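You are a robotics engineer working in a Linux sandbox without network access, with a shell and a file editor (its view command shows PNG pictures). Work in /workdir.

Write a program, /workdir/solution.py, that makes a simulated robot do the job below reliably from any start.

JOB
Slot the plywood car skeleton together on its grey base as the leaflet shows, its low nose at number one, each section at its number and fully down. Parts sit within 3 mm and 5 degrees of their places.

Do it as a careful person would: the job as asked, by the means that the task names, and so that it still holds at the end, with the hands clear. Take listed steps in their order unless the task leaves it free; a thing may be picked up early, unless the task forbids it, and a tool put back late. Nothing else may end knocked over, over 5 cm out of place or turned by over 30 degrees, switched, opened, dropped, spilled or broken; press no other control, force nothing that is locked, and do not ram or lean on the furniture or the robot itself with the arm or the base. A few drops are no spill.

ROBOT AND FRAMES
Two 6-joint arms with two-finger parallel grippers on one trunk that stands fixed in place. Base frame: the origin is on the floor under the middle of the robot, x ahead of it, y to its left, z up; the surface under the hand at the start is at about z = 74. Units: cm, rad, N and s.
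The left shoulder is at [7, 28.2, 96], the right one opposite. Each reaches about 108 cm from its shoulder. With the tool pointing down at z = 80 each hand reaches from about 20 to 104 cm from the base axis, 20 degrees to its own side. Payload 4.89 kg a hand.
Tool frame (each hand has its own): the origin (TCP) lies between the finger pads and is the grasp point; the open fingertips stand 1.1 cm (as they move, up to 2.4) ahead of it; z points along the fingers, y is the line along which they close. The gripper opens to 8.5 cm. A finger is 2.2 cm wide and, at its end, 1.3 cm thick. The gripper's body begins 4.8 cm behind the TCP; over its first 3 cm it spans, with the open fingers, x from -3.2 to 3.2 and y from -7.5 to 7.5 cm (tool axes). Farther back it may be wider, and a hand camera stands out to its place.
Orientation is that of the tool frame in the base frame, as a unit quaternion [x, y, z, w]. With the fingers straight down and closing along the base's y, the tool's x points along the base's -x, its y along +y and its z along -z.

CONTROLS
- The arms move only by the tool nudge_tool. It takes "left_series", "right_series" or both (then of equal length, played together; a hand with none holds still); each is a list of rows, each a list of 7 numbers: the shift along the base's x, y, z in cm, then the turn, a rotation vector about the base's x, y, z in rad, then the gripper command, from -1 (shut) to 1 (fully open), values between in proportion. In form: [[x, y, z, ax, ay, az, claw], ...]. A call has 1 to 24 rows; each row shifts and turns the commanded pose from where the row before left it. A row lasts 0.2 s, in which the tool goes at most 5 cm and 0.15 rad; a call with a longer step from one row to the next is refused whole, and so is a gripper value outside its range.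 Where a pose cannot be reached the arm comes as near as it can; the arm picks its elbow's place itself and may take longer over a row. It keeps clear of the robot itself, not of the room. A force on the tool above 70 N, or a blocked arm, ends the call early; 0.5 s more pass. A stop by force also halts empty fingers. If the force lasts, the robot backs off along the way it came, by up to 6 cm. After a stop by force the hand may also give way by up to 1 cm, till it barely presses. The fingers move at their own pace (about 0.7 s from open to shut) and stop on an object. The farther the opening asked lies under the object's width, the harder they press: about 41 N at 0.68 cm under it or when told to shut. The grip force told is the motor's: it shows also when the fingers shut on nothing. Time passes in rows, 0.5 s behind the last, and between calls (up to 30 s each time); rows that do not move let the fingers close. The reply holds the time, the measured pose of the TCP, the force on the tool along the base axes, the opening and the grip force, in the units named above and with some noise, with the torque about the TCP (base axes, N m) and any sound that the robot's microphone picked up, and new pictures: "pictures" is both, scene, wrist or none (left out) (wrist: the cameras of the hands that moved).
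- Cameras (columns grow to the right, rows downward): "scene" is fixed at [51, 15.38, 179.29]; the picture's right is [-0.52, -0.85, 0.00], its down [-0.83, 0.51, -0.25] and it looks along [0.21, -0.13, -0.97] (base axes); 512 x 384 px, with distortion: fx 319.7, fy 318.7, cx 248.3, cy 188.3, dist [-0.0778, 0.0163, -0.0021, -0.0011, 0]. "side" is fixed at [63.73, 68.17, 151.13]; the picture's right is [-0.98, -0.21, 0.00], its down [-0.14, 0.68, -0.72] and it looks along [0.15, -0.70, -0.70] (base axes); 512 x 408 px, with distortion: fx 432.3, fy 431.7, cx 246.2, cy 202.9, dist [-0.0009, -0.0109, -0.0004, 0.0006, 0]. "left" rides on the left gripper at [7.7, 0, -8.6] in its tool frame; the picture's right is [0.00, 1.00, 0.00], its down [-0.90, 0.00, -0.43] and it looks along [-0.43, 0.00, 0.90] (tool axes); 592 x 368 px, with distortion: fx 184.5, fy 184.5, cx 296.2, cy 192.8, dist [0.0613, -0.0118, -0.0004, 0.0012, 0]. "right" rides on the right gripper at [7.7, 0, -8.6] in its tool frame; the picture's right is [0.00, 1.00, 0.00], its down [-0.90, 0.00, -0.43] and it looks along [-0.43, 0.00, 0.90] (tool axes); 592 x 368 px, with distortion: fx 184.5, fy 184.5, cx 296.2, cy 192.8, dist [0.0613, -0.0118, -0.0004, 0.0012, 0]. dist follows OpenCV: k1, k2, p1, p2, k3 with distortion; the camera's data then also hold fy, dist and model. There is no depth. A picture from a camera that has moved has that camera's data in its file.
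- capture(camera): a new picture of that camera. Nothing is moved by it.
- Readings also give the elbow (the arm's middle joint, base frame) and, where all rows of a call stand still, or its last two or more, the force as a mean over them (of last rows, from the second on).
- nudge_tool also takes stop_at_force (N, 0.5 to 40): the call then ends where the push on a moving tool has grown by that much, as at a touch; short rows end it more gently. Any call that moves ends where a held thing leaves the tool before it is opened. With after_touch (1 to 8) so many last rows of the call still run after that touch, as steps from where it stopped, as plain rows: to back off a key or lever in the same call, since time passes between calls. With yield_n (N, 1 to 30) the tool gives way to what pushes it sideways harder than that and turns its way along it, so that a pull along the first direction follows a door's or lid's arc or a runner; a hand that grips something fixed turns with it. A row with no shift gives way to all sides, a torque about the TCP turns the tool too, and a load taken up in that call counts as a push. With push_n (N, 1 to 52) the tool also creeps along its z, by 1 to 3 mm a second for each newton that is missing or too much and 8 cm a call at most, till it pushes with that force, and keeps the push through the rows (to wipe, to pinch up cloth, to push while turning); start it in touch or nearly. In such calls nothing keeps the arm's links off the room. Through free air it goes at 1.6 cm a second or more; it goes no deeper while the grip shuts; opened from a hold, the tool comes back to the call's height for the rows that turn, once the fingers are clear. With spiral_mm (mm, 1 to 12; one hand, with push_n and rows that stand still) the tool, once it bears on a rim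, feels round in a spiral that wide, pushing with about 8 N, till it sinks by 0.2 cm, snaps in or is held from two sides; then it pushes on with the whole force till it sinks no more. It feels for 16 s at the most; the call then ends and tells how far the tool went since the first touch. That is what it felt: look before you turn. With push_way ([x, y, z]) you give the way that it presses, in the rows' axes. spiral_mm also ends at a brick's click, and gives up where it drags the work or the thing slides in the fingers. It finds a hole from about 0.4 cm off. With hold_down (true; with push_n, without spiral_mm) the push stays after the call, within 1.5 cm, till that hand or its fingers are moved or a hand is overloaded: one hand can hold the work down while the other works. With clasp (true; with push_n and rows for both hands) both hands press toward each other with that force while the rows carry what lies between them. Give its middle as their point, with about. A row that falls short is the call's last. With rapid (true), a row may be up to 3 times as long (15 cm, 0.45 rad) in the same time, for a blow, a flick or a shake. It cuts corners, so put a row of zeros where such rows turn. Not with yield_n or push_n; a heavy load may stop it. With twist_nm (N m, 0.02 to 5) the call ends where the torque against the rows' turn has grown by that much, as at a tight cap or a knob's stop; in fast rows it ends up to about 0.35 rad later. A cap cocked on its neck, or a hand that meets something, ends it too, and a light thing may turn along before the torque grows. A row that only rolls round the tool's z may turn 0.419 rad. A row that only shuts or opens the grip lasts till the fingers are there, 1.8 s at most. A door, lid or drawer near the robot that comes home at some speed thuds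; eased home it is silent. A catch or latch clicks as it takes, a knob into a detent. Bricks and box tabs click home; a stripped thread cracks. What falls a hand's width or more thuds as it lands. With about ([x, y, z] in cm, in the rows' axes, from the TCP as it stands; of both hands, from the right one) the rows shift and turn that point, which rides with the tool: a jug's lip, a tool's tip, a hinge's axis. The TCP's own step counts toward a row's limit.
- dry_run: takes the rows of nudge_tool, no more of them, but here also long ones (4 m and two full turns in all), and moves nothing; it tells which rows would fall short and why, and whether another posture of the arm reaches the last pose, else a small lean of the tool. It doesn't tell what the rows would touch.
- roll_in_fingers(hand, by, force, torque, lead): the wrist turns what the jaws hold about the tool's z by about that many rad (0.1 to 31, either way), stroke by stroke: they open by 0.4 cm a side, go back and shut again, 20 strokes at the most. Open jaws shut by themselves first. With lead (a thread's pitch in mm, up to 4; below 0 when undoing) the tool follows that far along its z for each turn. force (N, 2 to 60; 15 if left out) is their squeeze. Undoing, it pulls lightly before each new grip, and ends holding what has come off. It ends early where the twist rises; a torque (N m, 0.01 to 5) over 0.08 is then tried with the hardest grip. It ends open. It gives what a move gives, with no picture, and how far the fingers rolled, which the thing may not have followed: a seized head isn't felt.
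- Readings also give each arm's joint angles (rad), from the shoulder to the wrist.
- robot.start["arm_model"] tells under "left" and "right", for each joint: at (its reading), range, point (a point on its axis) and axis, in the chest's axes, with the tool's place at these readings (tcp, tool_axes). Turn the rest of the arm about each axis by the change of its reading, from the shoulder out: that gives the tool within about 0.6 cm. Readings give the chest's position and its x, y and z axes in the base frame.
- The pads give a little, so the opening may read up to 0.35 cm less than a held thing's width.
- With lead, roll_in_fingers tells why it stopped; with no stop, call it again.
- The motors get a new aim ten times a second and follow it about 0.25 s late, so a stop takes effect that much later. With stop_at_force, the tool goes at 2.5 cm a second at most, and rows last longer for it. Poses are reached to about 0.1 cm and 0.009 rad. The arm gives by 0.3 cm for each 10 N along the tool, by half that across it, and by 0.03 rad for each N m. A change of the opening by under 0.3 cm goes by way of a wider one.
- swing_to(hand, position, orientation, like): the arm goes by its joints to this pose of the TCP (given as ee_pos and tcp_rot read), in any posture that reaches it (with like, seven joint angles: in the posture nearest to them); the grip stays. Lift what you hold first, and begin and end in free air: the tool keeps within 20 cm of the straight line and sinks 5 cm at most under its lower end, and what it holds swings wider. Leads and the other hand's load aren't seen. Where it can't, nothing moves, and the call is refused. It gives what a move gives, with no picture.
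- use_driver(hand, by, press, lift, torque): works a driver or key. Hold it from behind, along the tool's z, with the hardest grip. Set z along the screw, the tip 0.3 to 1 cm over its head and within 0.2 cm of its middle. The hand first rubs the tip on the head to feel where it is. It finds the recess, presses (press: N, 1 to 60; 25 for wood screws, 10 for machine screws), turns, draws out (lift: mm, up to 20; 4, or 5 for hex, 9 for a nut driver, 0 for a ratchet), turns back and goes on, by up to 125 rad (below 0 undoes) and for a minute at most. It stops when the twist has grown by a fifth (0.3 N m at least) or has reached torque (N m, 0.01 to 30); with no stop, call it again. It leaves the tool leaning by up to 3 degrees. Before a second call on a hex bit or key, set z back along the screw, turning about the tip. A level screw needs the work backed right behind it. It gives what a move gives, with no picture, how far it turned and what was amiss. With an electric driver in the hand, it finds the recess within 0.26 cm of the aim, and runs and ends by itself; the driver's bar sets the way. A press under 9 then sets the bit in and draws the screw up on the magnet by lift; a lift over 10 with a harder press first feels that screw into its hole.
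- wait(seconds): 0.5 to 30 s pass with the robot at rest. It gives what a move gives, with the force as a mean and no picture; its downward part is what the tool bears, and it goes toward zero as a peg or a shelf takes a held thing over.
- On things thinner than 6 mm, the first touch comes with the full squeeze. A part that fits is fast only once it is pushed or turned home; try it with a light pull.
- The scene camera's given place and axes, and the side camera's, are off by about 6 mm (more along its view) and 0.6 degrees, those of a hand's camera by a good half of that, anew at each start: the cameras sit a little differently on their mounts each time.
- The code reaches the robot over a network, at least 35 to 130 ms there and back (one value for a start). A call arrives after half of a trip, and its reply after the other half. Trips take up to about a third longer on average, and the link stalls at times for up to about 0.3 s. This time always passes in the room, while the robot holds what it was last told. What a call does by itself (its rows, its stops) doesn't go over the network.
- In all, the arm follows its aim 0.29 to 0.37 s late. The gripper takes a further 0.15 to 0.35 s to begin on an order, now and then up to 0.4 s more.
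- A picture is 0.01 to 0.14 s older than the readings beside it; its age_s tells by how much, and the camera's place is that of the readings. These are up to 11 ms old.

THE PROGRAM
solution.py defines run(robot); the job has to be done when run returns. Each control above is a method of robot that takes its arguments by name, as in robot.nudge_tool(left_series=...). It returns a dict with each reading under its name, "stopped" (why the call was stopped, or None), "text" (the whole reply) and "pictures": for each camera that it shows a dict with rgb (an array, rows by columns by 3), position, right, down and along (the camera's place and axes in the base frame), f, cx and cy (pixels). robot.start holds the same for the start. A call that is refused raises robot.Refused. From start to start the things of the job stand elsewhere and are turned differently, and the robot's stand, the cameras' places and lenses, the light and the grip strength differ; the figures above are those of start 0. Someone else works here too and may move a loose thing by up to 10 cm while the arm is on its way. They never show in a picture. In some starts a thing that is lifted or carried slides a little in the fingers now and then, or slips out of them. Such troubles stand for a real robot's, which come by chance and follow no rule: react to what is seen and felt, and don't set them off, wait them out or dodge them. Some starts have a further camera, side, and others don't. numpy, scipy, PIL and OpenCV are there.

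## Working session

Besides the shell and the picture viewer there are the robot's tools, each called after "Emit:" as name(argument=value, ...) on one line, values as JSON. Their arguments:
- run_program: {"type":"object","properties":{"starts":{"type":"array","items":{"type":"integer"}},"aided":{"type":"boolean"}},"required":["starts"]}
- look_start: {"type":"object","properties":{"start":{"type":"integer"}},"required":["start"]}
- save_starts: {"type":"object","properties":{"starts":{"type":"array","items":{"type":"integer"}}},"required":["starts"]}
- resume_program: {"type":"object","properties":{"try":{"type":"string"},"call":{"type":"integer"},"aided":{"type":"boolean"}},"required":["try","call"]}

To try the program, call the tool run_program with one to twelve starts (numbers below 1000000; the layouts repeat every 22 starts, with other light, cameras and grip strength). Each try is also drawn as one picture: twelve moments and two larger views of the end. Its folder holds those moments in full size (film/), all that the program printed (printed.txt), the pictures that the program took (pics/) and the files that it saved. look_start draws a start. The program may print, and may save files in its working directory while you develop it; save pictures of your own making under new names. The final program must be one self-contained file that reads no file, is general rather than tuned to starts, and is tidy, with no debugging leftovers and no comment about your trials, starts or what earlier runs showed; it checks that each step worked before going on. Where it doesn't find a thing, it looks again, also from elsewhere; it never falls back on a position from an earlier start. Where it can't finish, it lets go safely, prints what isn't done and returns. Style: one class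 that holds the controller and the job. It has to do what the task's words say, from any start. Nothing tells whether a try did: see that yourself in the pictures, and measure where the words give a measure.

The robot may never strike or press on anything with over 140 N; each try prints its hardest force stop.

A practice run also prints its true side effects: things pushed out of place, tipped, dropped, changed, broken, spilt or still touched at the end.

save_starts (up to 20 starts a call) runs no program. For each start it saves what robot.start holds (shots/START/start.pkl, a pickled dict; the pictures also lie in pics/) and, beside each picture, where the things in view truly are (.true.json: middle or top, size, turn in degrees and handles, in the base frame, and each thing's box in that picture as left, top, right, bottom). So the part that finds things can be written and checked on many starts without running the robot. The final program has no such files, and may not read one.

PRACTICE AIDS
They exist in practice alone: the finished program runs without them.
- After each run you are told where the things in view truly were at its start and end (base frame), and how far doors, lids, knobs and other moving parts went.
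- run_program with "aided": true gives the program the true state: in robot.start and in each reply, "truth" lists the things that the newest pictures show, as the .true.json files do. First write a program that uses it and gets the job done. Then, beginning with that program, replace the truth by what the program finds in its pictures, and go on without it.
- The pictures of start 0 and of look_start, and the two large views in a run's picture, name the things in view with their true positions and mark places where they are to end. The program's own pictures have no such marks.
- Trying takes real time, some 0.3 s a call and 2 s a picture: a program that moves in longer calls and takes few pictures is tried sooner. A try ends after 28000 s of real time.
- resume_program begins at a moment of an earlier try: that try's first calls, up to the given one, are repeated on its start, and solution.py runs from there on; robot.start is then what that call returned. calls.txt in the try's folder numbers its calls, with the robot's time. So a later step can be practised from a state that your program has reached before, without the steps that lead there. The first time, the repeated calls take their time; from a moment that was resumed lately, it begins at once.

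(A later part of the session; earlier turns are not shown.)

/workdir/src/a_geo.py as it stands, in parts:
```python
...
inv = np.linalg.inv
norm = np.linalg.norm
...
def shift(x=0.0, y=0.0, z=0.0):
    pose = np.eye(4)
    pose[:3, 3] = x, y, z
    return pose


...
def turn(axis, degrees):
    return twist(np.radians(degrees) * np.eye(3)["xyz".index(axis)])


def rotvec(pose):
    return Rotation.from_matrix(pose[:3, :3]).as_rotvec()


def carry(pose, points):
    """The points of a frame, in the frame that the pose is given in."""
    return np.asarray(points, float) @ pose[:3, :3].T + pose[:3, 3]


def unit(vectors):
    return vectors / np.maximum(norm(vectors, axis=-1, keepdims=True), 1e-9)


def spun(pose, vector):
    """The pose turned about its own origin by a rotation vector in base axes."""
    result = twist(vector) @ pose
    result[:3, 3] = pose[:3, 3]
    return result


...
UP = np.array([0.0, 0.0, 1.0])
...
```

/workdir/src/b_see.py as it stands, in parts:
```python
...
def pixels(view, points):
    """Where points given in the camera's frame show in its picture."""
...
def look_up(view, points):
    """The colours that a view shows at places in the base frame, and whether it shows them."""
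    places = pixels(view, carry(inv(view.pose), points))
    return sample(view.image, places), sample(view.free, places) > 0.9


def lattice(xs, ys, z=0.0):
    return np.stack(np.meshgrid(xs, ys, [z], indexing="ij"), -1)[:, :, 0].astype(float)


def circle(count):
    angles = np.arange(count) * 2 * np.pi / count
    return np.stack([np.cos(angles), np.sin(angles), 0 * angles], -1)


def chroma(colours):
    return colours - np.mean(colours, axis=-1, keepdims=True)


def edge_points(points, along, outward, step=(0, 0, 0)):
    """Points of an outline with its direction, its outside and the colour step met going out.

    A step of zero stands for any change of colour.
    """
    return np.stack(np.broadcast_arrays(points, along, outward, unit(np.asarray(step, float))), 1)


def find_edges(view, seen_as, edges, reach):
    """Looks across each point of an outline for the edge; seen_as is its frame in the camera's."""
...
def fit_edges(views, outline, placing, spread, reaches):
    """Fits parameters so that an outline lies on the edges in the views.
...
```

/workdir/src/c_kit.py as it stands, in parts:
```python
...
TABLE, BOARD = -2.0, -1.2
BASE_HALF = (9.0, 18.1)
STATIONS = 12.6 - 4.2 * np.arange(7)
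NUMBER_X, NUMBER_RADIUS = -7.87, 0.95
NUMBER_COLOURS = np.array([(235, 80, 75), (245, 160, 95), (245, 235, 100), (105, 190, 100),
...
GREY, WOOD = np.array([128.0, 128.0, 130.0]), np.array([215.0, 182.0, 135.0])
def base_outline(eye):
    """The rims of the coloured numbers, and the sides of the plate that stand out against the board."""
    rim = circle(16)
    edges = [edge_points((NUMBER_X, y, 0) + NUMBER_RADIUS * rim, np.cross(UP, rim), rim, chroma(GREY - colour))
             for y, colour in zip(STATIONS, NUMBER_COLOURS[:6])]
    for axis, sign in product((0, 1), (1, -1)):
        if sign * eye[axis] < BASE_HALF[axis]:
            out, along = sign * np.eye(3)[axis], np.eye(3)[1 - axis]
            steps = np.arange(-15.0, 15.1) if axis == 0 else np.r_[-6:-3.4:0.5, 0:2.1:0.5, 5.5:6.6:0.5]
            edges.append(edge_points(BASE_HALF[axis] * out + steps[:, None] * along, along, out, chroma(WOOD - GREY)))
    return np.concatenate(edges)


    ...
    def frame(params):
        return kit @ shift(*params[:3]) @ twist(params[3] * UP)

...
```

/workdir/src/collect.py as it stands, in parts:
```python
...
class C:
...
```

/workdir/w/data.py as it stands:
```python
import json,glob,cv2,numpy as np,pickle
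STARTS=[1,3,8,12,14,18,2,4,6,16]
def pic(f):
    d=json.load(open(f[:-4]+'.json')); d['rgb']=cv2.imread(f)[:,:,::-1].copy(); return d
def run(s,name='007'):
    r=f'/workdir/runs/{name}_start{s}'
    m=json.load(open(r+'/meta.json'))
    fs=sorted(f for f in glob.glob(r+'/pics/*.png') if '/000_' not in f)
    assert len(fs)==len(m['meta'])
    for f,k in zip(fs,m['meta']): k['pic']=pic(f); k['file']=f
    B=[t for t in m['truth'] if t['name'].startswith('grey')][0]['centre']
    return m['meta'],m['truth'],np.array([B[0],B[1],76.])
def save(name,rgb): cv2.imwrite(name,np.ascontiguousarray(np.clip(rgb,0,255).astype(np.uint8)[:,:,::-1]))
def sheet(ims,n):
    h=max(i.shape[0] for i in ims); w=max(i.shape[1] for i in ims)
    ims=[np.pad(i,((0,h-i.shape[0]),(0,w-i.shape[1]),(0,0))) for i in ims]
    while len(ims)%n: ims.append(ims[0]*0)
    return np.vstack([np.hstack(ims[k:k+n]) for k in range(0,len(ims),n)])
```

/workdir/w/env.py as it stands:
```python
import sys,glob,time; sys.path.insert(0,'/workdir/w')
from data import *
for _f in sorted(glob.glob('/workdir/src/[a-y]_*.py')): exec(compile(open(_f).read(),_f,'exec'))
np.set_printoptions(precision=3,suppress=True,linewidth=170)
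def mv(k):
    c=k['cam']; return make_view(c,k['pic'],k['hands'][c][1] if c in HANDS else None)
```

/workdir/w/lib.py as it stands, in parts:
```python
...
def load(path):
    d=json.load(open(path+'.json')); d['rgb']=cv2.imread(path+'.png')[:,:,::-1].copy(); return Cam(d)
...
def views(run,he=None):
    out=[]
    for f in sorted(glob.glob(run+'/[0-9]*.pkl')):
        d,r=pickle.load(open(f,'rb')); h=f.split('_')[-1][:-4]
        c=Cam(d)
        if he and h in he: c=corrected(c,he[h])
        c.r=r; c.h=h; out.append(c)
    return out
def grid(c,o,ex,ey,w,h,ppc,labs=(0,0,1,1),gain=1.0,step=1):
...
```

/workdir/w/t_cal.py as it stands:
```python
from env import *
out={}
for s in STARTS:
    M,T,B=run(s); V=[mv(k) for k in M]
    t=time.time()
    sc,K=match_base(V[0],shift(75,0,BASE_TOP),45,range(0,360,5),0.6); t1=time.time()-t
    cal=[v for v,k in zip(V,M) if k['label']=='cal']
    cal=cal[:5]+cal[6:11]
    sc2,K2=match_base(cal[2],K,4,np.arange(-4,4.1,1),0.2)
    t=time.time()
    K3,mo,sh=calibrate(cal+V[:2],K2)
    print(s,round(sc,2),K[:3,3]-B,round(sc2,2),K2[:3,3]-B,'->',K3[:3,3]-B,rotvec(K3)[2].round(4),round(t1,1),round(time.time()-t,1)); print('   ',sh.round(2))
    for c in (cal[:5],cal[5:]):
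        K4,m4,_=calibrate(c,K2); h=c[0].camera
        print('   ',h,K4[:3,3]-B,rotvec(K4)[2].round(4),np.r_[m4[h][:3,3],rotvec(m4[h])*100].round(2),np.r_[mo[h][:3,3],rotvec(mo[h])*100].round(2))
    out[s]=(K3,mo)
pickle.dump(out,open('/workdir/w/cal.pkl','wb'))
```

```bash
cd /workdir && python3 - <<'E'
s=open('src/c_kit.py').read()
s=s.replace("BASE_HALF = (9.0, 18.1)","BASE_HALF = (9.08, 18.18)\nBOARD_CORNERS = np.array([(-10.15, -31.0), (24.35, 38.0)])")
s=s.replace("NUMBER_X, NUMBER_RADIUS = -7.87, 0.95","NUMBER_X, NUMBER_RADIUS = -7.89, 0.96")
s=s.replace("""            edges.append(edge_points(BASE_HALF[axis] * out + steps[:, None] * along, along, out, chroma(WOOD - GREY)))""",
"""            points = BASE_HALF[axis] * out + steps[:, None] * along - 0.06 * UP
            edges.append(edge_points(points, along, out, chroma(WOOD - GREY)))""")
s=s.replace("edge_points((NUMBER_X, y, 0) +","edge_points((NUMBER_X, y, 0.03) +")
open('src/c_kit.py','w').write(s)
E
cat > src/d_wheel.py <<'E'


# -------------------------------------------------------------------- wheels

RADIUS, HALF_TREAD, HUB = 2.7, 0.7, 1.9
AXLE = np.array([0.0, 1.0, 0.0])


def support(place):
    """The height of what lies under places of the kit frame."""
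    flat = np.asarray(place)[..., :2]
    on_board = ((flat > BOARD_CORNERS[0]) & (flat < BOARD_CORNERS[1])).all(-1)
    return np.where((np.abs(flat) < BASE_HALF).all(-1), 0.0, np.where(on_board, BOARD, TABLE))


def wheel_rims(eye, count):
    """Spokes' directions, and for each eye the face (1 or -1) whose rim is the outline there."""
    spokes = circle(count)[:, [0, 2, 1]]
    near = np.where(eye[..., 1:2] > 0, 1.0, -1.0)
    return spokes, near, np.where(eye @ spokes.T > RADIUS, -near, near)


def wheel_outline(eye):
    """The dark tyre against its surroundings, and the light hub inside it."""
    spokes, near, face = wheel_rims(eye, 48)
    along, sides = np.cross(spokes, AXLE), face[:, None] * AXLE
    tyre = edge_points(RADIUS * spokes + HALF_TREAD * sides, along, spokes + sides, (1, 1, 1))
    if abs(eye[1]) < HALF_TREAD:
        facing = eye @ spokes.T > RADIUS
        other = edge_points(RADIUS * spokes - HALF_TREAD * sides, along, spokes - sides, (1, 1, 1))
        return np.concatenate([tyre, other[facing]])
    hub = edge_points(HUB * spokes + HALF_TREAD * near * AXLE, along, spokes, -WOOD)
    return np.concatenate([tyre, hub]) if abs(eye[1]) - HALF_TREAD > 0.25 * norm(eye) else tyre


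def wheel_scores(views, poses):
    """How much each view shows a wheel at each pose, from about -1 to 1."""
    scores = []
    for view in views:
        eye = np.einsum("nji,nj->ni", poses[:, :3, :3], view.pose[:3, 3] - poses[:, :3, 3])
        spokes, near, face = wheel_rims(eye, 12)
        sides = face[..., None] * AXLE
        rings = [(RADIUS - 0.4) * spokes + 0.3 * sides, (RADIUS + 0.6) * spokes + 1.3 * sides,
                 1.0 * spokes + HALF_TREAD * near[..., None] * AXLE]
        points = np.einsum("nij,rnkj->rnki", poses[:, :3, :3], np.array(rings)) + poses[:, None, :3, 3]
        (tyre, around, hub), shown = look_up(view, points)
        dark = np.log(tyre[..., 0] + 10)
        outline = np.clip((np.log(around.mean(-1) + 10) - dark) / 0.6, -1, 1).mean(1)
        middle = np.clip((np.log(hub[..., 0] + 10) - dark) / 0.6, -1, 1).mean(1)
        facing = np.clip(2 * np.abs(unit(eye)[:, 1]) - 0.4, 0, 1)
        brown = np.clip((tyre[..., 0] - tyre[..., 2]) / (tyre[..., 0] + 10) / 0.4, 0, 1).mean(1)
        scores.append(((outline + facing * middle) / (1 + facing) - 0.5 * brown) * shown.all((0, 2)))
    return np.array(scores)


def resting_wheels(kit, middle, radius):
    """Poses in which a wheel may stand or lie near a place of the kit frame."""
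    steps = np.arange(-radius, radius + 0.01, 0.5)
    places = (lattice(steps, steps) + (middle[0], middle[1], 0)).reshape(-1, 3)
    places[:, 2] = support(places)
    stances = [shift(z=RADIUS) @ turn("z", yaw) for yaw in range(0, 180, 15)] + [shift(z=HALF_TREAD) @ turn("x", 90)]
    return kit @ np.array([shift(*place) for place in places])[:, None] @ np.array(stances)


def fit_wheel(views, guess, slack=1.0):
    """A resting wheel's pose fitted to the views, and the share of its outline that fits in each."""
    def pose(params):
        return shift(*params[:3]) @ spun(guess, params[3] * UP)

    params, shares = fit_edges(views, wheel_outline, lambda params, view: inv(view.pose) @ pose(params),
                               (slack, slack, 0.5, 0.3), (slack, 0.6, 0.4, 0.3, 0.2))
    return pose(params), shares


def dark_spots(views, kit, count):
    """The places of the kit frame where the views most agree on something small and dark."""
    grain = 0.5
    area = lattice(np.arange(-18, 42, grain), np.arange(-55, 55, grain))
    disc = cv2.getStructuringElement(cv2.MORPH_ELLIPSE, (17, 17))
    evidence = []
    for height in (RADIUS, HALF_TREAD):
        area[..., 2] = support(area) + height
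        maps = []
        for view in views:
            colours, shown = look_up(view, carry(kit, area))
            light = np.log(np.where(shown, colours[..., 0], 0) + 10).astype(np.float32)
            dark = np.clip(cv2.morphologyEx(light, cv2.MORPH_BLACKHAT, disc) - 0.3, 0, 0.6)
            maps.append(cv2.GaussianBlur(dark * shown * (colours[..., 2] > 0.6 * colours[..., 0]), None, 3))
        evidence.append(np.sort(maps, 0)[-4:].mean(0))
    evidence = np.max(evidence, 0)
    peaks = (evidence >= cv2.dilate(evidence, np.ones((9, 9)))) & (evidence > 0.03)
    return area[peaks][np.argsort(-evidence[peaks])[:count]]


def find_wheels(views, kit, spots, radius=2.0):
    """The likeliest wheel near each spot, with its score, the best first."""
    found = []
    for spot in spots:
        poses = resting_wheels(kit, spot, radius).reshape(-1, 4, 4)
        scores = np.sort(wheel_scores(views, poses), 0)[-3:].mean(0)
        found.append((scores.max(), poses[scores.argmax()]))
    wheels = []
    for score, pose in sorted(found, key=lambda item: -item[0]):
        if all(norm(pose[:2, 3] - other[:2, 3]) > 2.5 for _, other in wheels):
            wheels.append((score, pose))
    return wheels
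E
cd w && python3 t_cal.py | grep -- '->' && cat > t_wheel.py <<'E'
from env import *
cal=pickle.load(open('cal.pkl','rb'))
def truth_wheels(T): return [t for t in T if 'wheel' in t['name']]
for s in STARTS:
    M,T,B=run(s); K,mo=cal[s]
    V=[mv(k) for k in M]
    for v in V: v.pose=v.pose@mo[v.camera]
    S=[v for v,k in zip(V,M) if k['label'] in ('park','cal','survey') and k['cam']!='side']
    t=time.time(); sp=dark_spots(S,K,24); t1=time.time()-t
    W=find_wheels(S,K,sp); t2=time.time()-t
    print('start',s,round(t1,1),round(t2,1),'spot rank',[int(np.argmin(norm(carry(K,sp)[:,:2]-t['centre'][:2],axis=1))) for t in truth_wheels(T)])
    for sc,P in W[:7]:
        t=min(truth_wheels(T),key=lambda t:norm(P[:2,3]-t['centre'][:2]))
        P2,sh=fit_wheel(S,P)
        line=f'  {sc:.2f} {P[:3,3]} flat {abs(P[2,1])>.5} best shares {np.sort(sh)[-3:].round(2)}'
        if norm(P[:2,3]-t['centre'][:2])<3:
            yaw=lambda P:((np.degrees(np.arctan2(P[1,0],P[0,0]))-t['yaw']+90)%180-90).round(1)
            i=truth_wheels(T).index(t); C=[v for v,k in zip(V,M) if k['label']=='wheel']
            line+=f' err {P2[:3,3]-t["centre"]} {yaw(P2)}'
            if len(C)==4:
                P3,sh=fit_wheel([C[i]],P2); line+=f' close {P3[:3,3]-t["centre"]} {yaw(P3)} {sh.round(2)}'
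        print(line)
E
python3 t_wheel.py
```

```text
1 0.92 [ 0.4 -0.3  0. ] 0.87 [0.  0.3 0. ] -> [ 0.022 -0.003  0.012] -0.0013 4.6 1.3
3 0.9 [ 0.  -1.3  0. ] 0.88 [-0.4  0.1  0. ] -> [-0.05  -0.032 -0.017] -0.0011 2.8 2.0
8 0.89 [0.  0.3 0. ] 0.86 [0.  0.3 0. ] -> [0.008 0.031 0.016] -0.0019 2.9 2.0
12 0.9 [1.2 0.1 0. ] 0.81 [ 0.2 -0.1  0. ] -> [-0.033 -0.006  0.002] 0.0005 3.6 2.0
14 0.9 [2.4 1.1 0. ] 0.86 [-0.4 -0.3  0. ] -> [-0.042 -0.078 -0.002] 0.003 4.3 1.1
18 0.91 [1.8 1.7 0. ] 0.8 [ 0.2 -0.1  0. ] -> [-0.059 -0.029 -0.057] -0.0003 2.9 1.2
2 0.89 [0.  0.1 0. ] 0.87 [0.  0.1 0. ] -> [-0.01   0.009 -0.012] -0.0016 2.9 2.0
4 0.9 [-0.6  0.3  0. ] 0.86 [ 0.  -0.1  0. ] -> [-0.075 -0.056 -0.022] -0.0003 3.8 1.4
6 0.91 [0.  2.3 0. ] 0.87 [-0.2 -0.5  0. ] -> [-0.024 -0.079  0.015] 0.0023 2.7 1.7
16 0.9 [-0.6  0.1  0. ] 0.86 [ 0.4 -0.1  0. ] -> [-0.036 -0.049 -0.018] 0.0021 3.6 1.6
start 1 0.3 10.9 spot rank [6, 1, 5, 9]
  0.93 [ 79.476 -40.506  76.712] flat False best shares [0.72 0.73 0.77] err [ 0.094 -0.053 -0.063] 3.9 close [ 0.347 -0.055 -0.61 ] -0.1 [1.]
  0.91 [ 99.985 -33.532  77.512] flat False best shares [0.88 1.   1.  ] err [ 0.113 -0.103 -0.053] 4.4 close [ 0.406 -0.041 -0.47 ] 0.5 [0.95]
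  0.90 [ 94.475 -41.025  76.712] flat False best shares [0.89 0.97 1.  ] err [ 0.069 -0.038 -0.04 ] -2.3 close [ 0.23  -0.202 -0.613] -0.4 [0.98]
  0.69 [ 80.493 -27.008  77.512] flat False best shares [0.79 0.8  0.94] err [-0.03  -0.001 -0.005] -2.7 close [ 0.124  0.218 -0.657] -0.8 [1.]
  0.55 [ 74.999 -22.501  78.712] flat False best shares [0.18 0.19 0.23]
  0.38 [105.966 -48.54   76.712] flat False best shares [0.15 0.17 0.27]
  0.37 [80.54   9.992 78.712] flat False best shares [0.35 0.64 0.74]
start 3 0.3 8.5 spot rank [9, 4, 8, 1]
  0.59 [ 64.913 -45.025  76.683] flat False best shares [0.71 0.71 0.79] err [-0.134 -0.025  0.054] -0.3 close [ 0.137 -0.25  -0.605] -0.3 [1.]
  0.51 [ 69.948 -11.53   78.683] flat False best shares [0.1  0.56 0.62]
  0.49 [ 94.925 -33.556  77.483] flat False best shares [0.74 0.78 0.92] err [ 0.061 -0.028 -0.026] -2.2 close [ 0.215 -0.049 -0.684] -0.5 [1.]
  0.38 [ 78.426 -33.039  77.483] flat False best shares [0.69 0.77 0.96] err [-0.05  -0.123 -0.043] -0.1 close [ 0.164 -0.313 -0.836] 0.5 [0.98]
  0.34 [ 69.436 -23.529  78.683] flat False best shares [0.4  0.46 0.64]
  0.33 [ 76.448 -12.037  78.683] flat False best shares [0.17 0.19 0.23]
  0.28 [76.963  2.963 76.683] flat True best shares [0.2  0.22 0.23]
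start 8 0.2 8.2 spot rank [2, 7, 6, 16]
  0.81 [102.471 -24.526  74.716] flat True best shares [0.91 0.94 1.  ] err [ 0.095 -0.028 -0.065] -72.5 close [ 0.297 -0.04  -0.554] -72.2 [1.]
  0.68 [70.005 -5.965 78.716] flat False best shares [0.35 0.54 0.58]
  0.68 [ 60.456 -32.447  76.716] flat False best shares [0.59 0.62 0.65] err [-0.049  0.306  0.02 ] -1.5 close [ 0.283  0.158 -0.59 ] 0.1 [1.]
  0.53 [ 79.949 -35.984  76.716] flat False best shares [0.25 0.31 0.85] err [ 0.125 -0.983 -0.492] -20.1 close [ 0.13  -1.048  0.569] -28.5 [0.25]
  0.50 [ 69.482 -18.464  78.716] flat False best shares [0.35 0.42 0.43]
  0.47 [70.036 10.035 78.716] flat False best shares [0.35 0.41 0.5 ]
  0.46 [65.529  6.543 78.716] flat False best shares [0.25 0.29 0.29]
start 12 0.2 9.4 spot rank [10, 6, 9, 8]
  0.78 [ 91.987 -34.995  76.702] flat False best shares [0.9  0.9  0.99] err [ 0.044 -0.075 -0.024] -4.1 close [ 0.018 -0.315 -0.645] 0.2 [0.99]
  0.74 [ 93.983 -28.994  77.502] flat False best shares [0.89 0.91 0.99] err [ 0.054 -0.078 -0.073] -1.0 close [ 0.242 -0.215 -0.553] 0.1 [0.97]
  0.73 [ 81.976 -15.001  77.502] flat False best shares [0.76 0.78 0.9 ] err [ 0.01  -0.051 -0.067] 1.7 close [ 0.171  0.087 -0.689] -0.0 [0.88]
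  0.63 [ 70.987 -35.006  76.702] flat False best shares [0.9  0.91 0.92] err [-0.053 -0.134  0.028] 3.3 close [ 0.154 -0.229 -0.621] 0.1 [1.]
  0.60 [69.969 -1.507 78.702] flat False best shares [0.35 0.58 0.62]
  0.41 [ 69.475 -13.507  78.702] flat False best shares [0.38 0.42 0.52]
  0.36 [ 76.975 -13.503  78.702] flat False best shares [0.27 0.27 0.37]
start 14 0.2 7.3 spot rank [6, 10, 1, 12]
  0.70 [ 59.468 -13.115  76.698] flat False best shares [0.62 0.66 0.77] err [ 0.056 -0.157  0.019] 1.6 close [ 0.193 -0.012 -0.586] -0.3 [0.98]
  0.69 [103.025 -31.985  76.698] flat False best shares [0.88 0.88 1.  ] err [ 0.087  0.002 -0.046] 0.4 close [ 0.12  -0.293 -0.747] 0.5 [1.]
  0.60 [ 69.964 -11.584  78.698] flat False best shares [0.17 0.48 0.58]
  0.60 [ 70.059 -43.584  76.698] flat False best shares [0.74 0.75 0.84] err [ 0.02  -0.074  0.119] 3.6 close [ 0.174 -0.245 -0.613] -0.2 [1.]
  0.44 [ 69.5   -23.585  78.698] flat False best shares [0.42 0.49 0.5 ]
  0.43 [69.915  4.916 78.698] flat False best shares [0.37 0.42 0.67]
  0.42 [ 76.465 -12.064  78.698] flat False best shares [0.14 0.14 0.27]
start 18 0.3 6.8 spot rank [0, 6, 0, 3]
  0.83 [ 66.431 -29.527  76.643] flat False best shares [0.57 0.62 0.73] err [-0.04  -0.008  0.181] -0.2
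  0.78 [83.437 -8.532 77.443] flat False best shares [0.73 0.79 0.91] err [ 0.001 -0.054 -0.101] 2.1
  0.60 [69.94   3.472 78.643] flat False best shares [0.15 0.65 0.65]
  0.47 [79.937 -7.031 78.643] flat False best shares [0.25 0.34 0.36]
  0.46 [69.437 -8.528 78.643] flat False best shares [0.29 0.31 0.42]
  0.43 [76.44   3.47  78.643] flat False best shares [0.17 0.19 0.23]
  0.42 [76.937 -8.53  78.643] flat False best shares [0.25 0.25 0.39]
start 2 0.2 6.7 spot rank [12, 4, 1, 8]
  0.85 [ 85.933 -35.013  76.688] flat False best shares [0.86 0.86 0.94] err [-0.09   0.052  0.051] 2.9 close [ 0.211  0.097 -0.595] 0.2 [1.]
  0.78 [ 93.951 -24.026  77.488] flat False best shares [0.78 0.86 0.93] err [-0.021  0.038 -0.093] 1.6 close [ 0.242  0.236 -0.763] -0.0 [1.]
  0.77 [ 61.932 -35.975  76.688] flat False best shares [0.65 0.76 0.88] err [-0.084 -0.081  0.041] 0.1 close [ 0.233 -0.099 -0.606] -0.4 [1.]
  0.72 [ 67.932 -35.985  76.688] flat False best shares [0.77 0.97 0.98] err [-0.143 -0.     0.057] -0.1 close [ 0.022 -0.243 -0.617] -0.4 [0.98]
  0.60 [69.987 -1.488 78.688] flat False best shares [0.19 0.42 0.5 ]
  0.52 [ 85.437 -32.513  76.688] flat False best shares [0.31 0.37 0.42] err [-0.88   2.494 -0.593] 41.3 close [-0.357  1.811 -0.643] 37.9 [0.23]
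  0.46 [ 69.967 -13.988  78.688] flat False best shares [0.31 0.42 0.46]
start 4 0.2 6.6 spot rank [6, 7, 8, 4]
  0.85 [ 73.415 -24.057  76.678] flat False best shares [0.66 0.7  0.78] err [-0.025  0.016 -0.095] -1.0 close [ 0.05  -0.248 -0.639] 0.0 [0.99]
  0.79 [ 95.417 -18.563  77.478] flat False best shares [0.89 0.91 0.93] err [-0.018 -0.095 -0.103] -2.5 close [ 0.189 -0.24  -0.574] 0.5 [0.98]
  0.65 [ 88.417 -17.561  77.478] flat False best shares [0.79 0.79 0.86] err [-0.043 -0.066 -0.189] -0.7 close [ 0.105  0.153 -0.609] -0.2 [0.96]
  0.54 [69.925  8.444 78.678] flat False best shares [0.25 0.62 0.69]
  0.47 [76.421 -4.058 78.678] flat False best shares [0.15 0.19 0.27]
  0.44 [ 72.918 -13.057  77.478] flat False best shares [0.74 0.78 0.92] err [ 0.018 -0.122  0.04 ] -3.2 close [-0.012 -0.268 -0.623] 0.4 [0.99]
  0.41 [70.421 -4.556 78.678] flat False best shares [0.22 0.33 0.42]
start 6 0.2 6.3 spot rank [5, 2, 1, 1]
  0.82 [ 75.057 -30.072  74.715] flat True best shares [0.66 0.73 0.85] err [ 0.083 -0.104  0.021] 19.3 close [ 0.115  0.091 -0.366] 19.5 [0.83]
  0.75 [ 94.039 -22.028  77.515] flat False best shares [0.81 0.82 0.9 ] err [ 0.058 -0.1   -0.011] 2.4 close [ 0.336  0.054 -0.558] 0.1 [0.95]
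  0.61 [69.979  3.917 78.715] flat False best shares [0.12 0.62 0.67]
  0.46 [69.008 -8.585 78.715] flat False best shares [0.26 0.29 0.33]
  0.43 [76.482  2.932 78.715] flat False best shares [0.12 0.19 0.21]
  0.42 [65.503 -6.593 78.715] flat False best shares [0.23 0.23 0.36]
  0.39 [69.943 19.917 78.715] flat False best shares [0.48 0.49 0.56]
start 16 0.2 6.3 spot rank [2, 3, 0, 2]
  0.80 [ 87.538 -35.517  76.682] flat False best shares [0.87 0.88 1.  ] err [ 0.121 -0.12  -0.011] -1.0 close [ 0.179  0.169 -0.659] 0.5 [1.]
  0.55 [69.968 -1.553 78.682] flat False best shares [0.21 0.52 0.62]
  0.37 [ 69.994 -14.053  78.682] flat False best shares [0.42 0.48 0.6 ]
  0.34 [ 76.494 -14.04   78.682] flat False best shares [0.19 0.2  0.33]
  0.33 [ 65.487 -10.562  78.682] flat False best shares [0.19 0.21 0.23]
  0.32 [76.469 -2.04  78.682] flat False best shares [0.19 0.2  0.35]
  0.32 [69.435 14.446 78.682] flat False best shares [0.31 0.35 0.46]
```

```bash
cd /workdir/w && cat > t_w2.py <<'E'
from env import *
cal=pickle.load(open('cal.pkl','rb'))
ims=[]
for s in STARTS:
    M,T,B=run(s); K,mo=cal[s]
    W=[t for t in T if 'wheel' in t['name']]; C=[k for k in M if k['label']=='wheel']
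    if len(C)<4: continue
    for t,k in list(zip(W,C))[1:3]:
        v=mv(k); v.pose=v.pose@mo[v.camera]
        P=shift(*(t['centre']+K[:3,3]-B))@turn('z',t['yaw'])@(turn('x',90) if t['centre'][2]<75 else np.eye(4))
        fr=inv(v.pose)@P; uv=pixels(v,carry(fr,wheel_outline(inv(fr)[:3,3])[:,0])); c=pixels(v,fr[:3,3]).round().astype(int)
        z=4; im=cv2.resize(cv2.getRectSubPix(v.image,(100,80),(c[0]-.5,c[1]-.5)) if 0 else v.image[c[1]-40:c[1]+40,c[0]-50:c[0]+50],None,fx=z,fy=z,interpolation=cv2.INTER_CUBIC)
        im=np.clip(im,0,255).astype(np.uint8).copy()
        for p in (uv-c+[50,40]+.5)*z-.5: cv2.circle(im,tuple(p.round().astype(int).tolist()),1,(0,255,255),-1)
        ims.append(im)
save('m.png',sheet(ims[:16],4))
E
python3 t_w2.py
```

```text
(no output)
```

View /workdir/w/m.png

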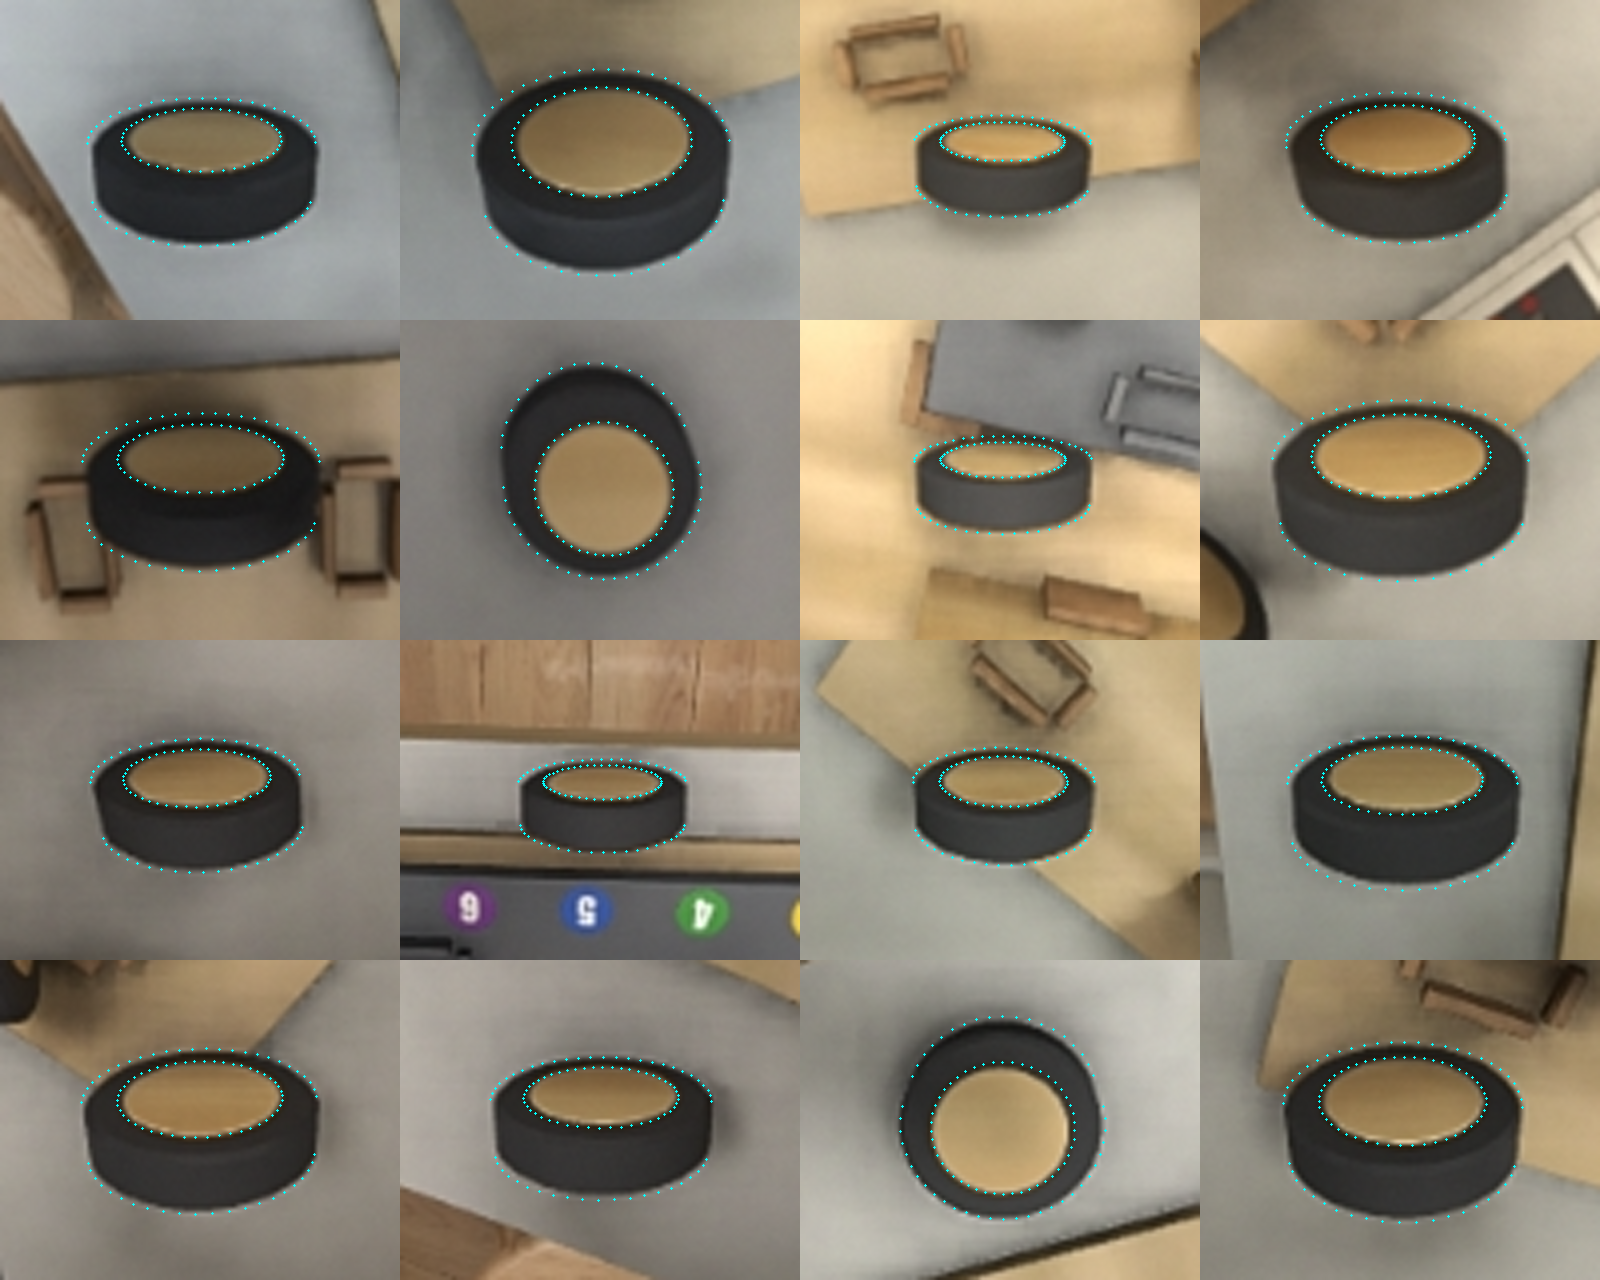

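```bash
cd /workdir && python3 - <<'E'
s=open('src/d_wheel.py').read()
a=s.index('def wheel_outline'); b=s.index('def wheel_scores')
s=s[:a]+'''def wheel_outline(eye):
    """The dark tyre with its rounded rims against the surroundings, and the light hub inside it."""
    spokes, near, face = wheel_rims(eye, 48)
    hub = edge_points(HUB * spokes + HUB_FACE * near * AXLE, np.cross(spokes, AXLE), spokes, -WOOD)
    if abs(eye[1]) < HALF_TREAD:
        facing = spokes @ eye > RADIUS
        spokes, face = np.concatenate([spokes, spokes[facing]]), np.concatenate([face, -face[facing]])
    along, sides = np.cross(spokes, AXLE), face[:, None] * AXLE
    core = (RADIUS - FILLET) * spokes + (HALF_TREAD - FILLET) * sides
    outward = unit(np.cross(along, core - eye))
    outward *= np.sign(np.sum(outward * (spokes + sides), 1, keepdims=True))
    tyre = edge_points(core + FILLET * outward, along, outward, (1, 1, 1))
    return np.concatenate([tyre, hub]) if abs(eye[1]) - HALF_TREAD > 0.25 * norm(eye) else tyre


'''+s[b:]
s=s.replace("RADIUS, HALF_TREAD, HUB = 2.7, 0.7, 1.9","RADIUS, HALF_TREAD, FILLET, HUB, HUB_FACE = 2.7, 0.7, 0.25, 1.82, 0.7")
open('src/d_wheel.py','w').write(s)
E
cd w && cat > t_w3.py <<'E'
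import env
from env import *
cal=pickle.load(open('cal.pkl','rb'))
D=[]
for s in STARTS:
    M,T,B=run(s); K,mo=cal[s]
    W=[t for t in T if 'wheel' in t['name']]; C=[k for k in M if k['label']=='wheel']
    if len(C)<4: continue
    for t,k in zip(W,C):
        v=mv(k); v.pose=v.pose@mo[v.camera]; v.image=v.image
        P=shift(*(t['centre']+K[:3,3]-B))@turn('z',t['yaw'])@(turn('x',90) if t['centre'][2]<75 else np.eye(4))
        D.append((v,P))
for env.FILLET,env.HUB,env.HUB_FACE in [(.25,1.82,.7),(.3,1.82,.7),(.35,1.82,.7),(.3,1.8,.7),(.3,1.78,.7),(.3,1.8,.73),(.3,1.8,.67)]:
    E=[];R=[]
    for v,P in D:
        Q,sh=fit_wheel([v],P); E.append(np.r_[Q[:3,3]-P[:3,3],np.degrees(rotvec(Q@inv(P))[2]),sh])
        fr=inv(v.pose)@Q; e=find_edges(v,fr,wheel_outline(inv(fr)[:3,3]),.2); m=np.sum((pixels(v,carry(fr,e.points))-e.places)*e.normals,1)
        if len(m)==96: R.append([np.median(m[:48]),np.median(m[48:]),np.median(np.abs(m))])
    print(env.FILLET,env.HUB,env.HUB_FACE,np.mean(E,0),np.std(E,0),np.mean(R,0))
E
python3 t_w3.py
```

```text
0.25 1.82 0.7 [ 0.026  0.02  -0.009  0.211  0.971] [0.041 0.054 0.045 1.042 0.12 ] [-0.036  0.054  0.123]
0.3 1.82 0.7 [0.003 0.029 0.074 0.193 0.966] [0.048 0.053 0.049 1.032 0.12 ] [-0.093  0.099  0.138]
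0.35 1.82 0.7 [-0.018  0.037  0.153  0.163  0.955] [0.057 0.06  0.057 0.998 0.123] [-0.169  0.141  0.174]
0.3 1.8 0.7 [-0.01   0.033  0.116  0.199  0.966] [0.052 0.055 0.051 1.025 0.122] [-0.052  0.016  0.131]
0.3 1.78 0.7 [-0.021  0.037  0.156  0.209  0.966] [0.057 0.06  0.055 1.03  0.12 ] [-0.013 -0.07   0.158]
0.3 1.8 0.73 [0.014 0.019 0.065 0.181 0.942] [0.053 0.058 0.07  1.032 0.125] [-0.089  0.016  0.172]
0.3 1.8 0.67 [-0.026  0.043  0.144  0.203  0.97 ] [0.053 0.06  0.045 1.028 0.121] [-0.029  0.022  0.136]
```

```bash
cd /workdir && sed -i 's/2.7, 0.7, 0.25, 1.82, 0.7/2.7, 0.7, 0.25, 1.81, 0.7/' src/d_wheel.py && tail -42 runs/005_start0/solution.py | cut -c1-200; cat runs/005_start0/printed.txt | cut -c1-200 | head -30
```

```text
        while rows:
            s.last=s.r.nudge_tool(**{h+'_series':rows[:24]},**kw); rows=rows[24:]
            if s.last['stopped'] or 'out of reach' in s.last['text']:
                print('STOPPED',s.last['stopped'],[l for l in s.last['text'].split('\n') if not l.startswith(('left_','right_','chest','time'))]); s.cmd[h]=s.pose(h); break
        q,Q=s.pose(h)
        if not quiet: print(h[0],s.last['time'],np.round(p,2),'e',np.round(q-p,2),np.round((Q*R.inv()).as_rotvec()*1000).astype(int),'F',s.last[h+'_wrist_force'],'op',s.last[h+'_opening'])
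        return s.last
    def snap(s,cam,name=None):
        r=s.r.capture(camera=cam); d=r['pictures'][cam]
        s.n+=1; name=name or f'{s.n:02d}_{cam}'
        pickle.dump((d,{k:v for k,v in s.last.items() if k!='pictures'}),open(name+'.pkl','wb'))
        return d
    def look(s,h,campos,R,g=None):
        s.go(h,np.array(campos)-R.apply(CAMP),R,g,hold=2); return s.snap(h)
def run(robot):
    m=M(robot)
    G=lambda w: w/8.5*2-1
    m.go('right',[58,-30,105],hold=2)
    # face-on views of the profile
    R=yawR(0,55)
    m.go('left',[65,20,100],R)
    for y in (10,0,-9): m.look('left',(70,y,86),R)
    m.go('left',[70,20,102],R)
    h='left'
    Y=yawR(-90)
    m.go(h,[70,29.5,100],Y,G(1.6))
    m.go('right',[62,-15,100],yawR(90,50))
    m.go('right',[72,0,96],yawR(90,50))
    for x,H in [(69.7,5.6),(79.1,6.6),(93.2,9.3),(83.8,10.6),(88.5,10.3),(74.4,9.5),(65.0,7.8)]:
        top=74.8+H
        m.go(h,[x,29.5,92],Y,G(1.6)); m.snap(h)
        z=top+2.4-1.5
        m.go(h,[x,29.5,z],Y,stop_at_force=5)
        m.go(h,[x,29.5,z],Y,-1,hold=4); m.snap(h)
        m.go(h,[x,29.5,z+3],Y,step=1)
        m.go(h,[x,29.5,z+14],Y); m.snap(h)
        m.go(h,[72,14,z+14],yawR(0),hold=2); m.snap('right')
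        m.go(h,[x,29.5,z+14],Y)
        m.go(h,[x,29.5,z+3.5],Y)
        m.go(h,[x,29.5,z-0.3],Y,stop_at_force=5)
        m.go(h,m.cmd[h][0],Y,G(1.6),hold=3)
        m.go(h,[x,29.5,92],Y)
r 2.0 [ 58. -30. 105.] e [ 0.2   0.09 -0.03] [2 0 0] F [0.1, 0.5, -0.7] op 8.53
l 4.1 [ 65.  20. 100.] e [ 0.02 -0.04 -0.07] [2 1 1] F [-0.3, 0.0, 0.4] op 8.54
l 6.4 [81.46 10.   87.37] e [ 0.01 -0.05  0.14] [1 0 3] F [-0.9, -0.4, -0.1] op 8.54
l 8.2 [81.46  0.   87.37] e [-0.03 -0.2   0.1 ] [1 0 3] F [-0.1, 0.9, -0.1] op 8.54
l 10.1 [81.46 -9.   87.37] e [-0.2  -0.05 -0.04] [1 0 3] F [-0.2, 0.7, -0.3] op 8.54
l 12.7 [ 70.  20. 102.] e [0.15 0.02 0.07] [ 0 -2  0] F [-0.3, 0.1, 0.2] op 8.54
l 16.0 [ 70.   29.5 100. ] e [-0.04  0.    0.12] [-4  1 -1] F [-0.5, 0.4, 0.6] op 1.58
r 19.3 [ 62. -15. 100.] e [ 0.02 -0.04  0.1 ] [-2 -2  1] F [-0.6, 0.5, 0.0] op 8.53
r 21.1 [72.  0. 96.] e [-0.01  0.09  0.12] [ 1 -1  1] F [0.7, -0.2, -0.4] op 8.53
l 22.4 [69.7 29.5 92. ] e [-0.04 -0.05  0.2 ] [-4  1 -1] F [0.5, -0.2, -0.8] op 1.58
l 27.5 [69.7 29.5 81.3] e [-0.04  0.2   0.14] [-4  1 -1] F [-0.1, -0.4, 0.5] op 1.58
l 29.6 [69.7 29.5 81.3] e [-0.04  0.2   0.14] [-4  1 -1] F [1.1, 0.5, 0.2] op 0.39
l 31.1 [69.7 29.5 84.3] e [-0.07  0.1   0.11] [-4  1 -1] F [0.0, -0.5, 0.7] op 0.39
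l 32.5 [69.7 29.5 95.3] e [-0.08 -0.11  0.05] [-4  1 -1] F [0.1, 0.0, 0.7] op 0.39
l 36.1 [72.  14.  95.3] e [-0.14  0.04 -0.02] [ 0  0 -6] F [0.3, 0.4, 0.1] op 0.39
l 39.3 [69.7 29.5 95.3] e [-0.1  -0.08  0.21] [ 3 -3  3] F [-0.5, 0.5, 0.3] op 0.39
l 40.6 [69.7 29.5 84.8] e [ 0.13 -0.12  0.17] [ 3 -3  3] F [0.2, 0.5, -0.6] op 0.39
STOPPED stopped in row 1 (left hand): the force on the tool changed by as much as was asked; the commanded pose now lies on the row's line, as far along as the tool got ["left joints allow a turn abou
l 42.4 [69.7 29.5 81. ] e [ 0.13 -0.15  1.89] [3 0 3] F [-1.1, 0.2, -0.8] op 0.39
l 44.0 [69.83 29.35 82.89] e [0.05 0.01 0.05] [-4  1 -6] F [-0.2, 0.9, -0.4] op 1.62
l 45.3 [69.7 29.5 92. ] e [-0.17  0.08  0.24] [-4  1 -6] F [-0.4, 0.2, -0.8] op 1.62
l 46.6 [79.1 29.5 92. ] e [-0.22  0.31  0.11] [-3  6 -6] F [-0.3, 0.8, 0.4] op 1.62
STOPPED stopped in row 3 (left hand): the force on the tool changed by as much as was asked; the commanded pose now lies on the row's line, as far along as the tool got ["left joints allow a turn abou
l 51.1 [79.1 29.5 82.3] e [-0.21  0.26  1.42] [-6  3 -6] F [-0.1, 0.4, 0.7] op 1.62
l 52.9 [79.1 29.5 82.3] e [0.17 0.15 1.42] [  4 -16   3] F [0.8, 4.6, 27.7] op 0.02
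STOPPED stopped in row 3 (left hand): the held thing left the tool; the commanded pose is now the measured one ["left joints allow a turn about the tool's z of: [1.396, -4.538]", 'stopped in row 3 (le
l 54.3 [79.1 29.5 85.3] e [-0.12 -0.06 -0.8 ] [ 4 -1  3] F [0.1, 0.4, 0.0] op 0.02
l 55.6 [79.1 29.5 96.3] e [-0.06 -0.01 -0.04] [ 3 -3  3] F [0.1, 0.2, 0.2] op 0.02
l 59.2 [72.  14.  96.3] e [-0.01 -0.01 -0.12] [ 2 -6  0] F [-0.7, 0.8, 0.6] op 0.02
l 62.5 [79.1 29.5 96.3] e [ 0.02 -0.01  0.09] [0 0 0] F [0.4, -0.6, -0.7] op 0.02
```

```bash
cd /workdir && sed -n '/^def run/,$p' runs/006_start0/solution.py | cut -c1-200; cat runs/006_start0/printed.txt | grep -v STOPPED | cut -c1-130 | head -70;  cat runs/005_start0/printed.txt | cut -c1-130 | sed -n 31,200p | grep -A1 STOPPED | grep -v STOPPED
```

```text
def run(robot):
    m=M(robot)
    G=lambda w: w/8.5*2-1
    m.go('right',[62,-15,100],yawR(90,65))
    m.go('right',[68,-2,100],yawR(90,65))
    h='left'
    Y=yawR(-90)
    m.go(h,[68,14,98],Y)
    for w in (8.5,6.4,5.4,2.5,1.4,0.4):
        m.go(h,[68,14,98],Y,G(w),hold=5); m.snap('right')
    m.go(h,[68,14,98],yawR(0),G(5.4),hold=5); m.snap('right')
    m.go('right',[62,-35,105],yawR(0))
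    m.go(h,[80,-1.6,95],Y)
    for w,ds in ((0.4,(1.3,1.8,2.2,2.6,3.0,3.5,4.0,4.4,4.9,5.5,6.2)),(1.6,(2,2.6,3.2,3.8,4.4,4.9,5.5,6.2)),(6.4,(4.2,4.8,5.4,6,6.6,7.2))):
        for d in ds:
            m.go(h,[87.1-0.2-d,-1.6,90],Y,G(w),hold=2,quiet=True)
            r=m.go(h,[87.1-0.2-d,-1.6,79],Y,step=1,stop_at_force=3,quiet=True)
            p=m.pose(h)[0]
            print('y env: opening',r['left_opening'],'offset',round(86.9-p[0],2),'tool z',round(p[2]-86.55,2),bool(r['stopped']))
            m.go(h,[p[0],p[1],90],Y,quiet=True)
    m.go(h,[80,-1.6,95],yawR(0),G(5.4))
    for d in (1.0,1.4,1.8,2.2,2.6,3.0,3.4,3.8,4.3):
        m.go(h,[86.9-d,-1.6,90],yawR(0),hold=2,quiet=True)
        r=m.go(h,[86.9-d,-1.6,78],step=1,stop_at_force=3,quiet=True)
        p=m.pose(h)[0]
        print('x env: opening',r['left_opening'],'offset',round(86.9-p[0],2),'tool z',round(p[2]-86.55,2),bool(r['stopped']))
        m.go(h,[p[0],p[1],90],quiet=True)
r 3.7 [ 62. -15. 100.] e [ 0.06 -0.02 -0.02] [ 5  0 -2] F [0.0, 0.5, -0.8] op 8.53
r 5.2 [ 68.  -2. 100.] e [-0.02 -0.02 -0.22] [0 2 3] F [-0.2, 0.4, -0.3] op 8.53
l 8.3 [68. 14. 98.] e [-0.09 -0.09 -0.04] [ 0 -3 -3] F [0.1, -0.2, 0.5] op 8.54
l 10.3 [68. 14. 98.] e [-0.09 -0.06 -0.02] [ 0 -3  0] F [0.6, 0.0, 0.3] op 8.54
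l 12.9 [68. 14. 98.] e [-0.09 -0.06 -0.02] [ 0 -3 -3] F [0.0, 0.4, 0.0] op 6.43
l 15.3 [68. 14. 98.] e [-0.09 -0.06 -0.02] [ 0 -3 -3] F [-0.3, 0.3, 0.1] op 5.43
l 17.7 [68. 14. 98.] e [-0.09 -0.06 -0.02] [ 0 -3  0] F [0.4, 0.2, -0.1] op 2.52
l 19.9 [68. 14. 98.] e [-0.09 -0.06 -0.02] [ 0 -3  0] F [0.7, -0.4, -0.3] op 1.46
l 22.3 [68. 14. 98.] e [-0.09 -0.06 -0.02] [ 0 -3  0] F [0.4, -0.3, -0.3] op 0.45
l 26.5 [68. 14. 98.] e [-0.04 -0.01  0.05] [ 0 -2 -2] F [0.4, 0.7, -0.5] op 5.38
r 30.1 [ 62. -35. 105.] e [ 0.15  0.09 -0.06] [4 0 0] F [0.2, 0.3, -0.2] op 8.53
l 33.3 [80.  -1.6 95. ] e [ 0.    0.03 -0.07] [0 0 1] F [0.0, -0.4, 0.8] op 5.38
y env: opening 0.28 offset 1.44 tool z -0.61 True
y env: opening 0.31 offset 1.61 tool z -1.75 True
y env: opening 0.31 offset 2.21 tool z -1.91 True
y env: opening 0.31 offset 2.61 tool z -0.43 True
y env: opening 0.31 offset 3.11 tool z -0.35 True
y env: opening 0.31 offset 3.37 tool z -0.46 True
y env: opening 0.31 offset 4.09 tool z -7.57 False
y env: opening 0.31 offset 4.44 tool z -7.6 False
y env: opening 0.31 offset 4.99 tool z -7.57 False
y env: opening 0.31 offset 5.54 tool z -7.53 False
y env: opening 0.31 offset 6.24 tool z -7.53 False
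y env: opening 1.63 offset 2.12 tool z -1.71 True
y env: opening 1.63 offset 2.51 tool z -1.81 True
y env: opening 1.63 offset 3.24 tool z -0.77 True
y env: opening 1.63 offset 3.64 tool z -0.63 True
y env: opening 1.63 offset 4.53 tool z -7.47 False
y env: opening 1.63 offset 5.01 tool z -7.48 False
y env: opening 1.63 offset 5.71 tool z -7.5 False
y env: opening 1.63 offset 6.28 tool z -7.43 False
y env: opening 6.39 offset 4.27 tool z 0.06 True
y env: opening 6.45 offset 4.88 tool z -2.4 True
y env: opening 6.44 offset 5.35 tool z -2.58 True
y env: opening 6.45 offset 6.05 tool z -2.4 True
y env: opening 6.44 offset 6.55 tool z -2.41 True
y env: opening 6.44 offset 7.1 tool z -6.2 True
l 197.0 [80.  -1.6 95. ] e [-0.14  0.09  0.05] [ 0 -2  2] F [0.5, -0.3, 0.0] op 5.41
x env: opening 5.45 offset 1.19 tool z -2.21 True
x env: opening 5.41 offset 1.42 tool z -2.16 True
x env: opening 5.44 offset 1.6 tool z -2.24 True
x env: opening 5.41 offset 2.28 tool z -7.72 True
x env: opening 5.41 offset 2.61 tool z -7.75 True
x env: opening 5.41 offset 3.03 tool z -7.75 True
x env: opening 5.41 offset 3.33 tool z -8.3 True
x env: opening 5.41 offset 3.91 tool z -8.35 True
x env: opening 5.41 offset 4.19 tool z -8.35 True
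l 65.7 [79.1 29.5 82. ] e [-0.02 -0.17  1.78] [-1  1  0] F [0.6, -0.2, 1.3] op 0.02
--
l 89.1 [93.2 29.5 84.7] e [0.02 0.19 0.49] [ 3 -6  3] F [-1.0, -0.9, 0.2] op 0.42
--
l 111.5 [83.8 29.5 86. ] e [-0.02  0.03  0.84] [-4  1 -3] F [0.8, -0.4, 1.5] op 0.39
--
l 157.8 [74.4 29.5 84.9] e [-0.01 -0.19  0.47] [1 4 0] F [0.4, -0.1, 0.7] op 0.41
--
l 181.3 [65.  29.5 83.2] e [0.14 0.13 0.54] [1 4 0] F [0.1, -0.3, -0.3] op 0.41
```

```bash
cd /workdir/w && cat > t_sec.py <<'E'
from lib import *
from data import sheet
he=pickle.load(open('he0.pkl','rb'))
V=views('/workdir/runs/005_start0',he)
R=[v for v in V if v.h=='right']
ims=[]
for v,(n,H) in zip(R,[(1,5.6),(2,6.6),(3,9.3),(4,10.6),(5,10.3),(6,9.5),(7,7.8)]):
    if n==2: continue
    p=np.array(v.r['left_ee_pos'])
    o=p+[-8,-0.2,-0.9-H+12]
    ims.append(grid(v,o,(1,0,0),(0,0,-1),16,13,36,labs=(-8,12,1,-1),gain=1.3))
save('m.png',sheet(ims,3))
E
python3 t_sec.py
```

```text
(no output)
```

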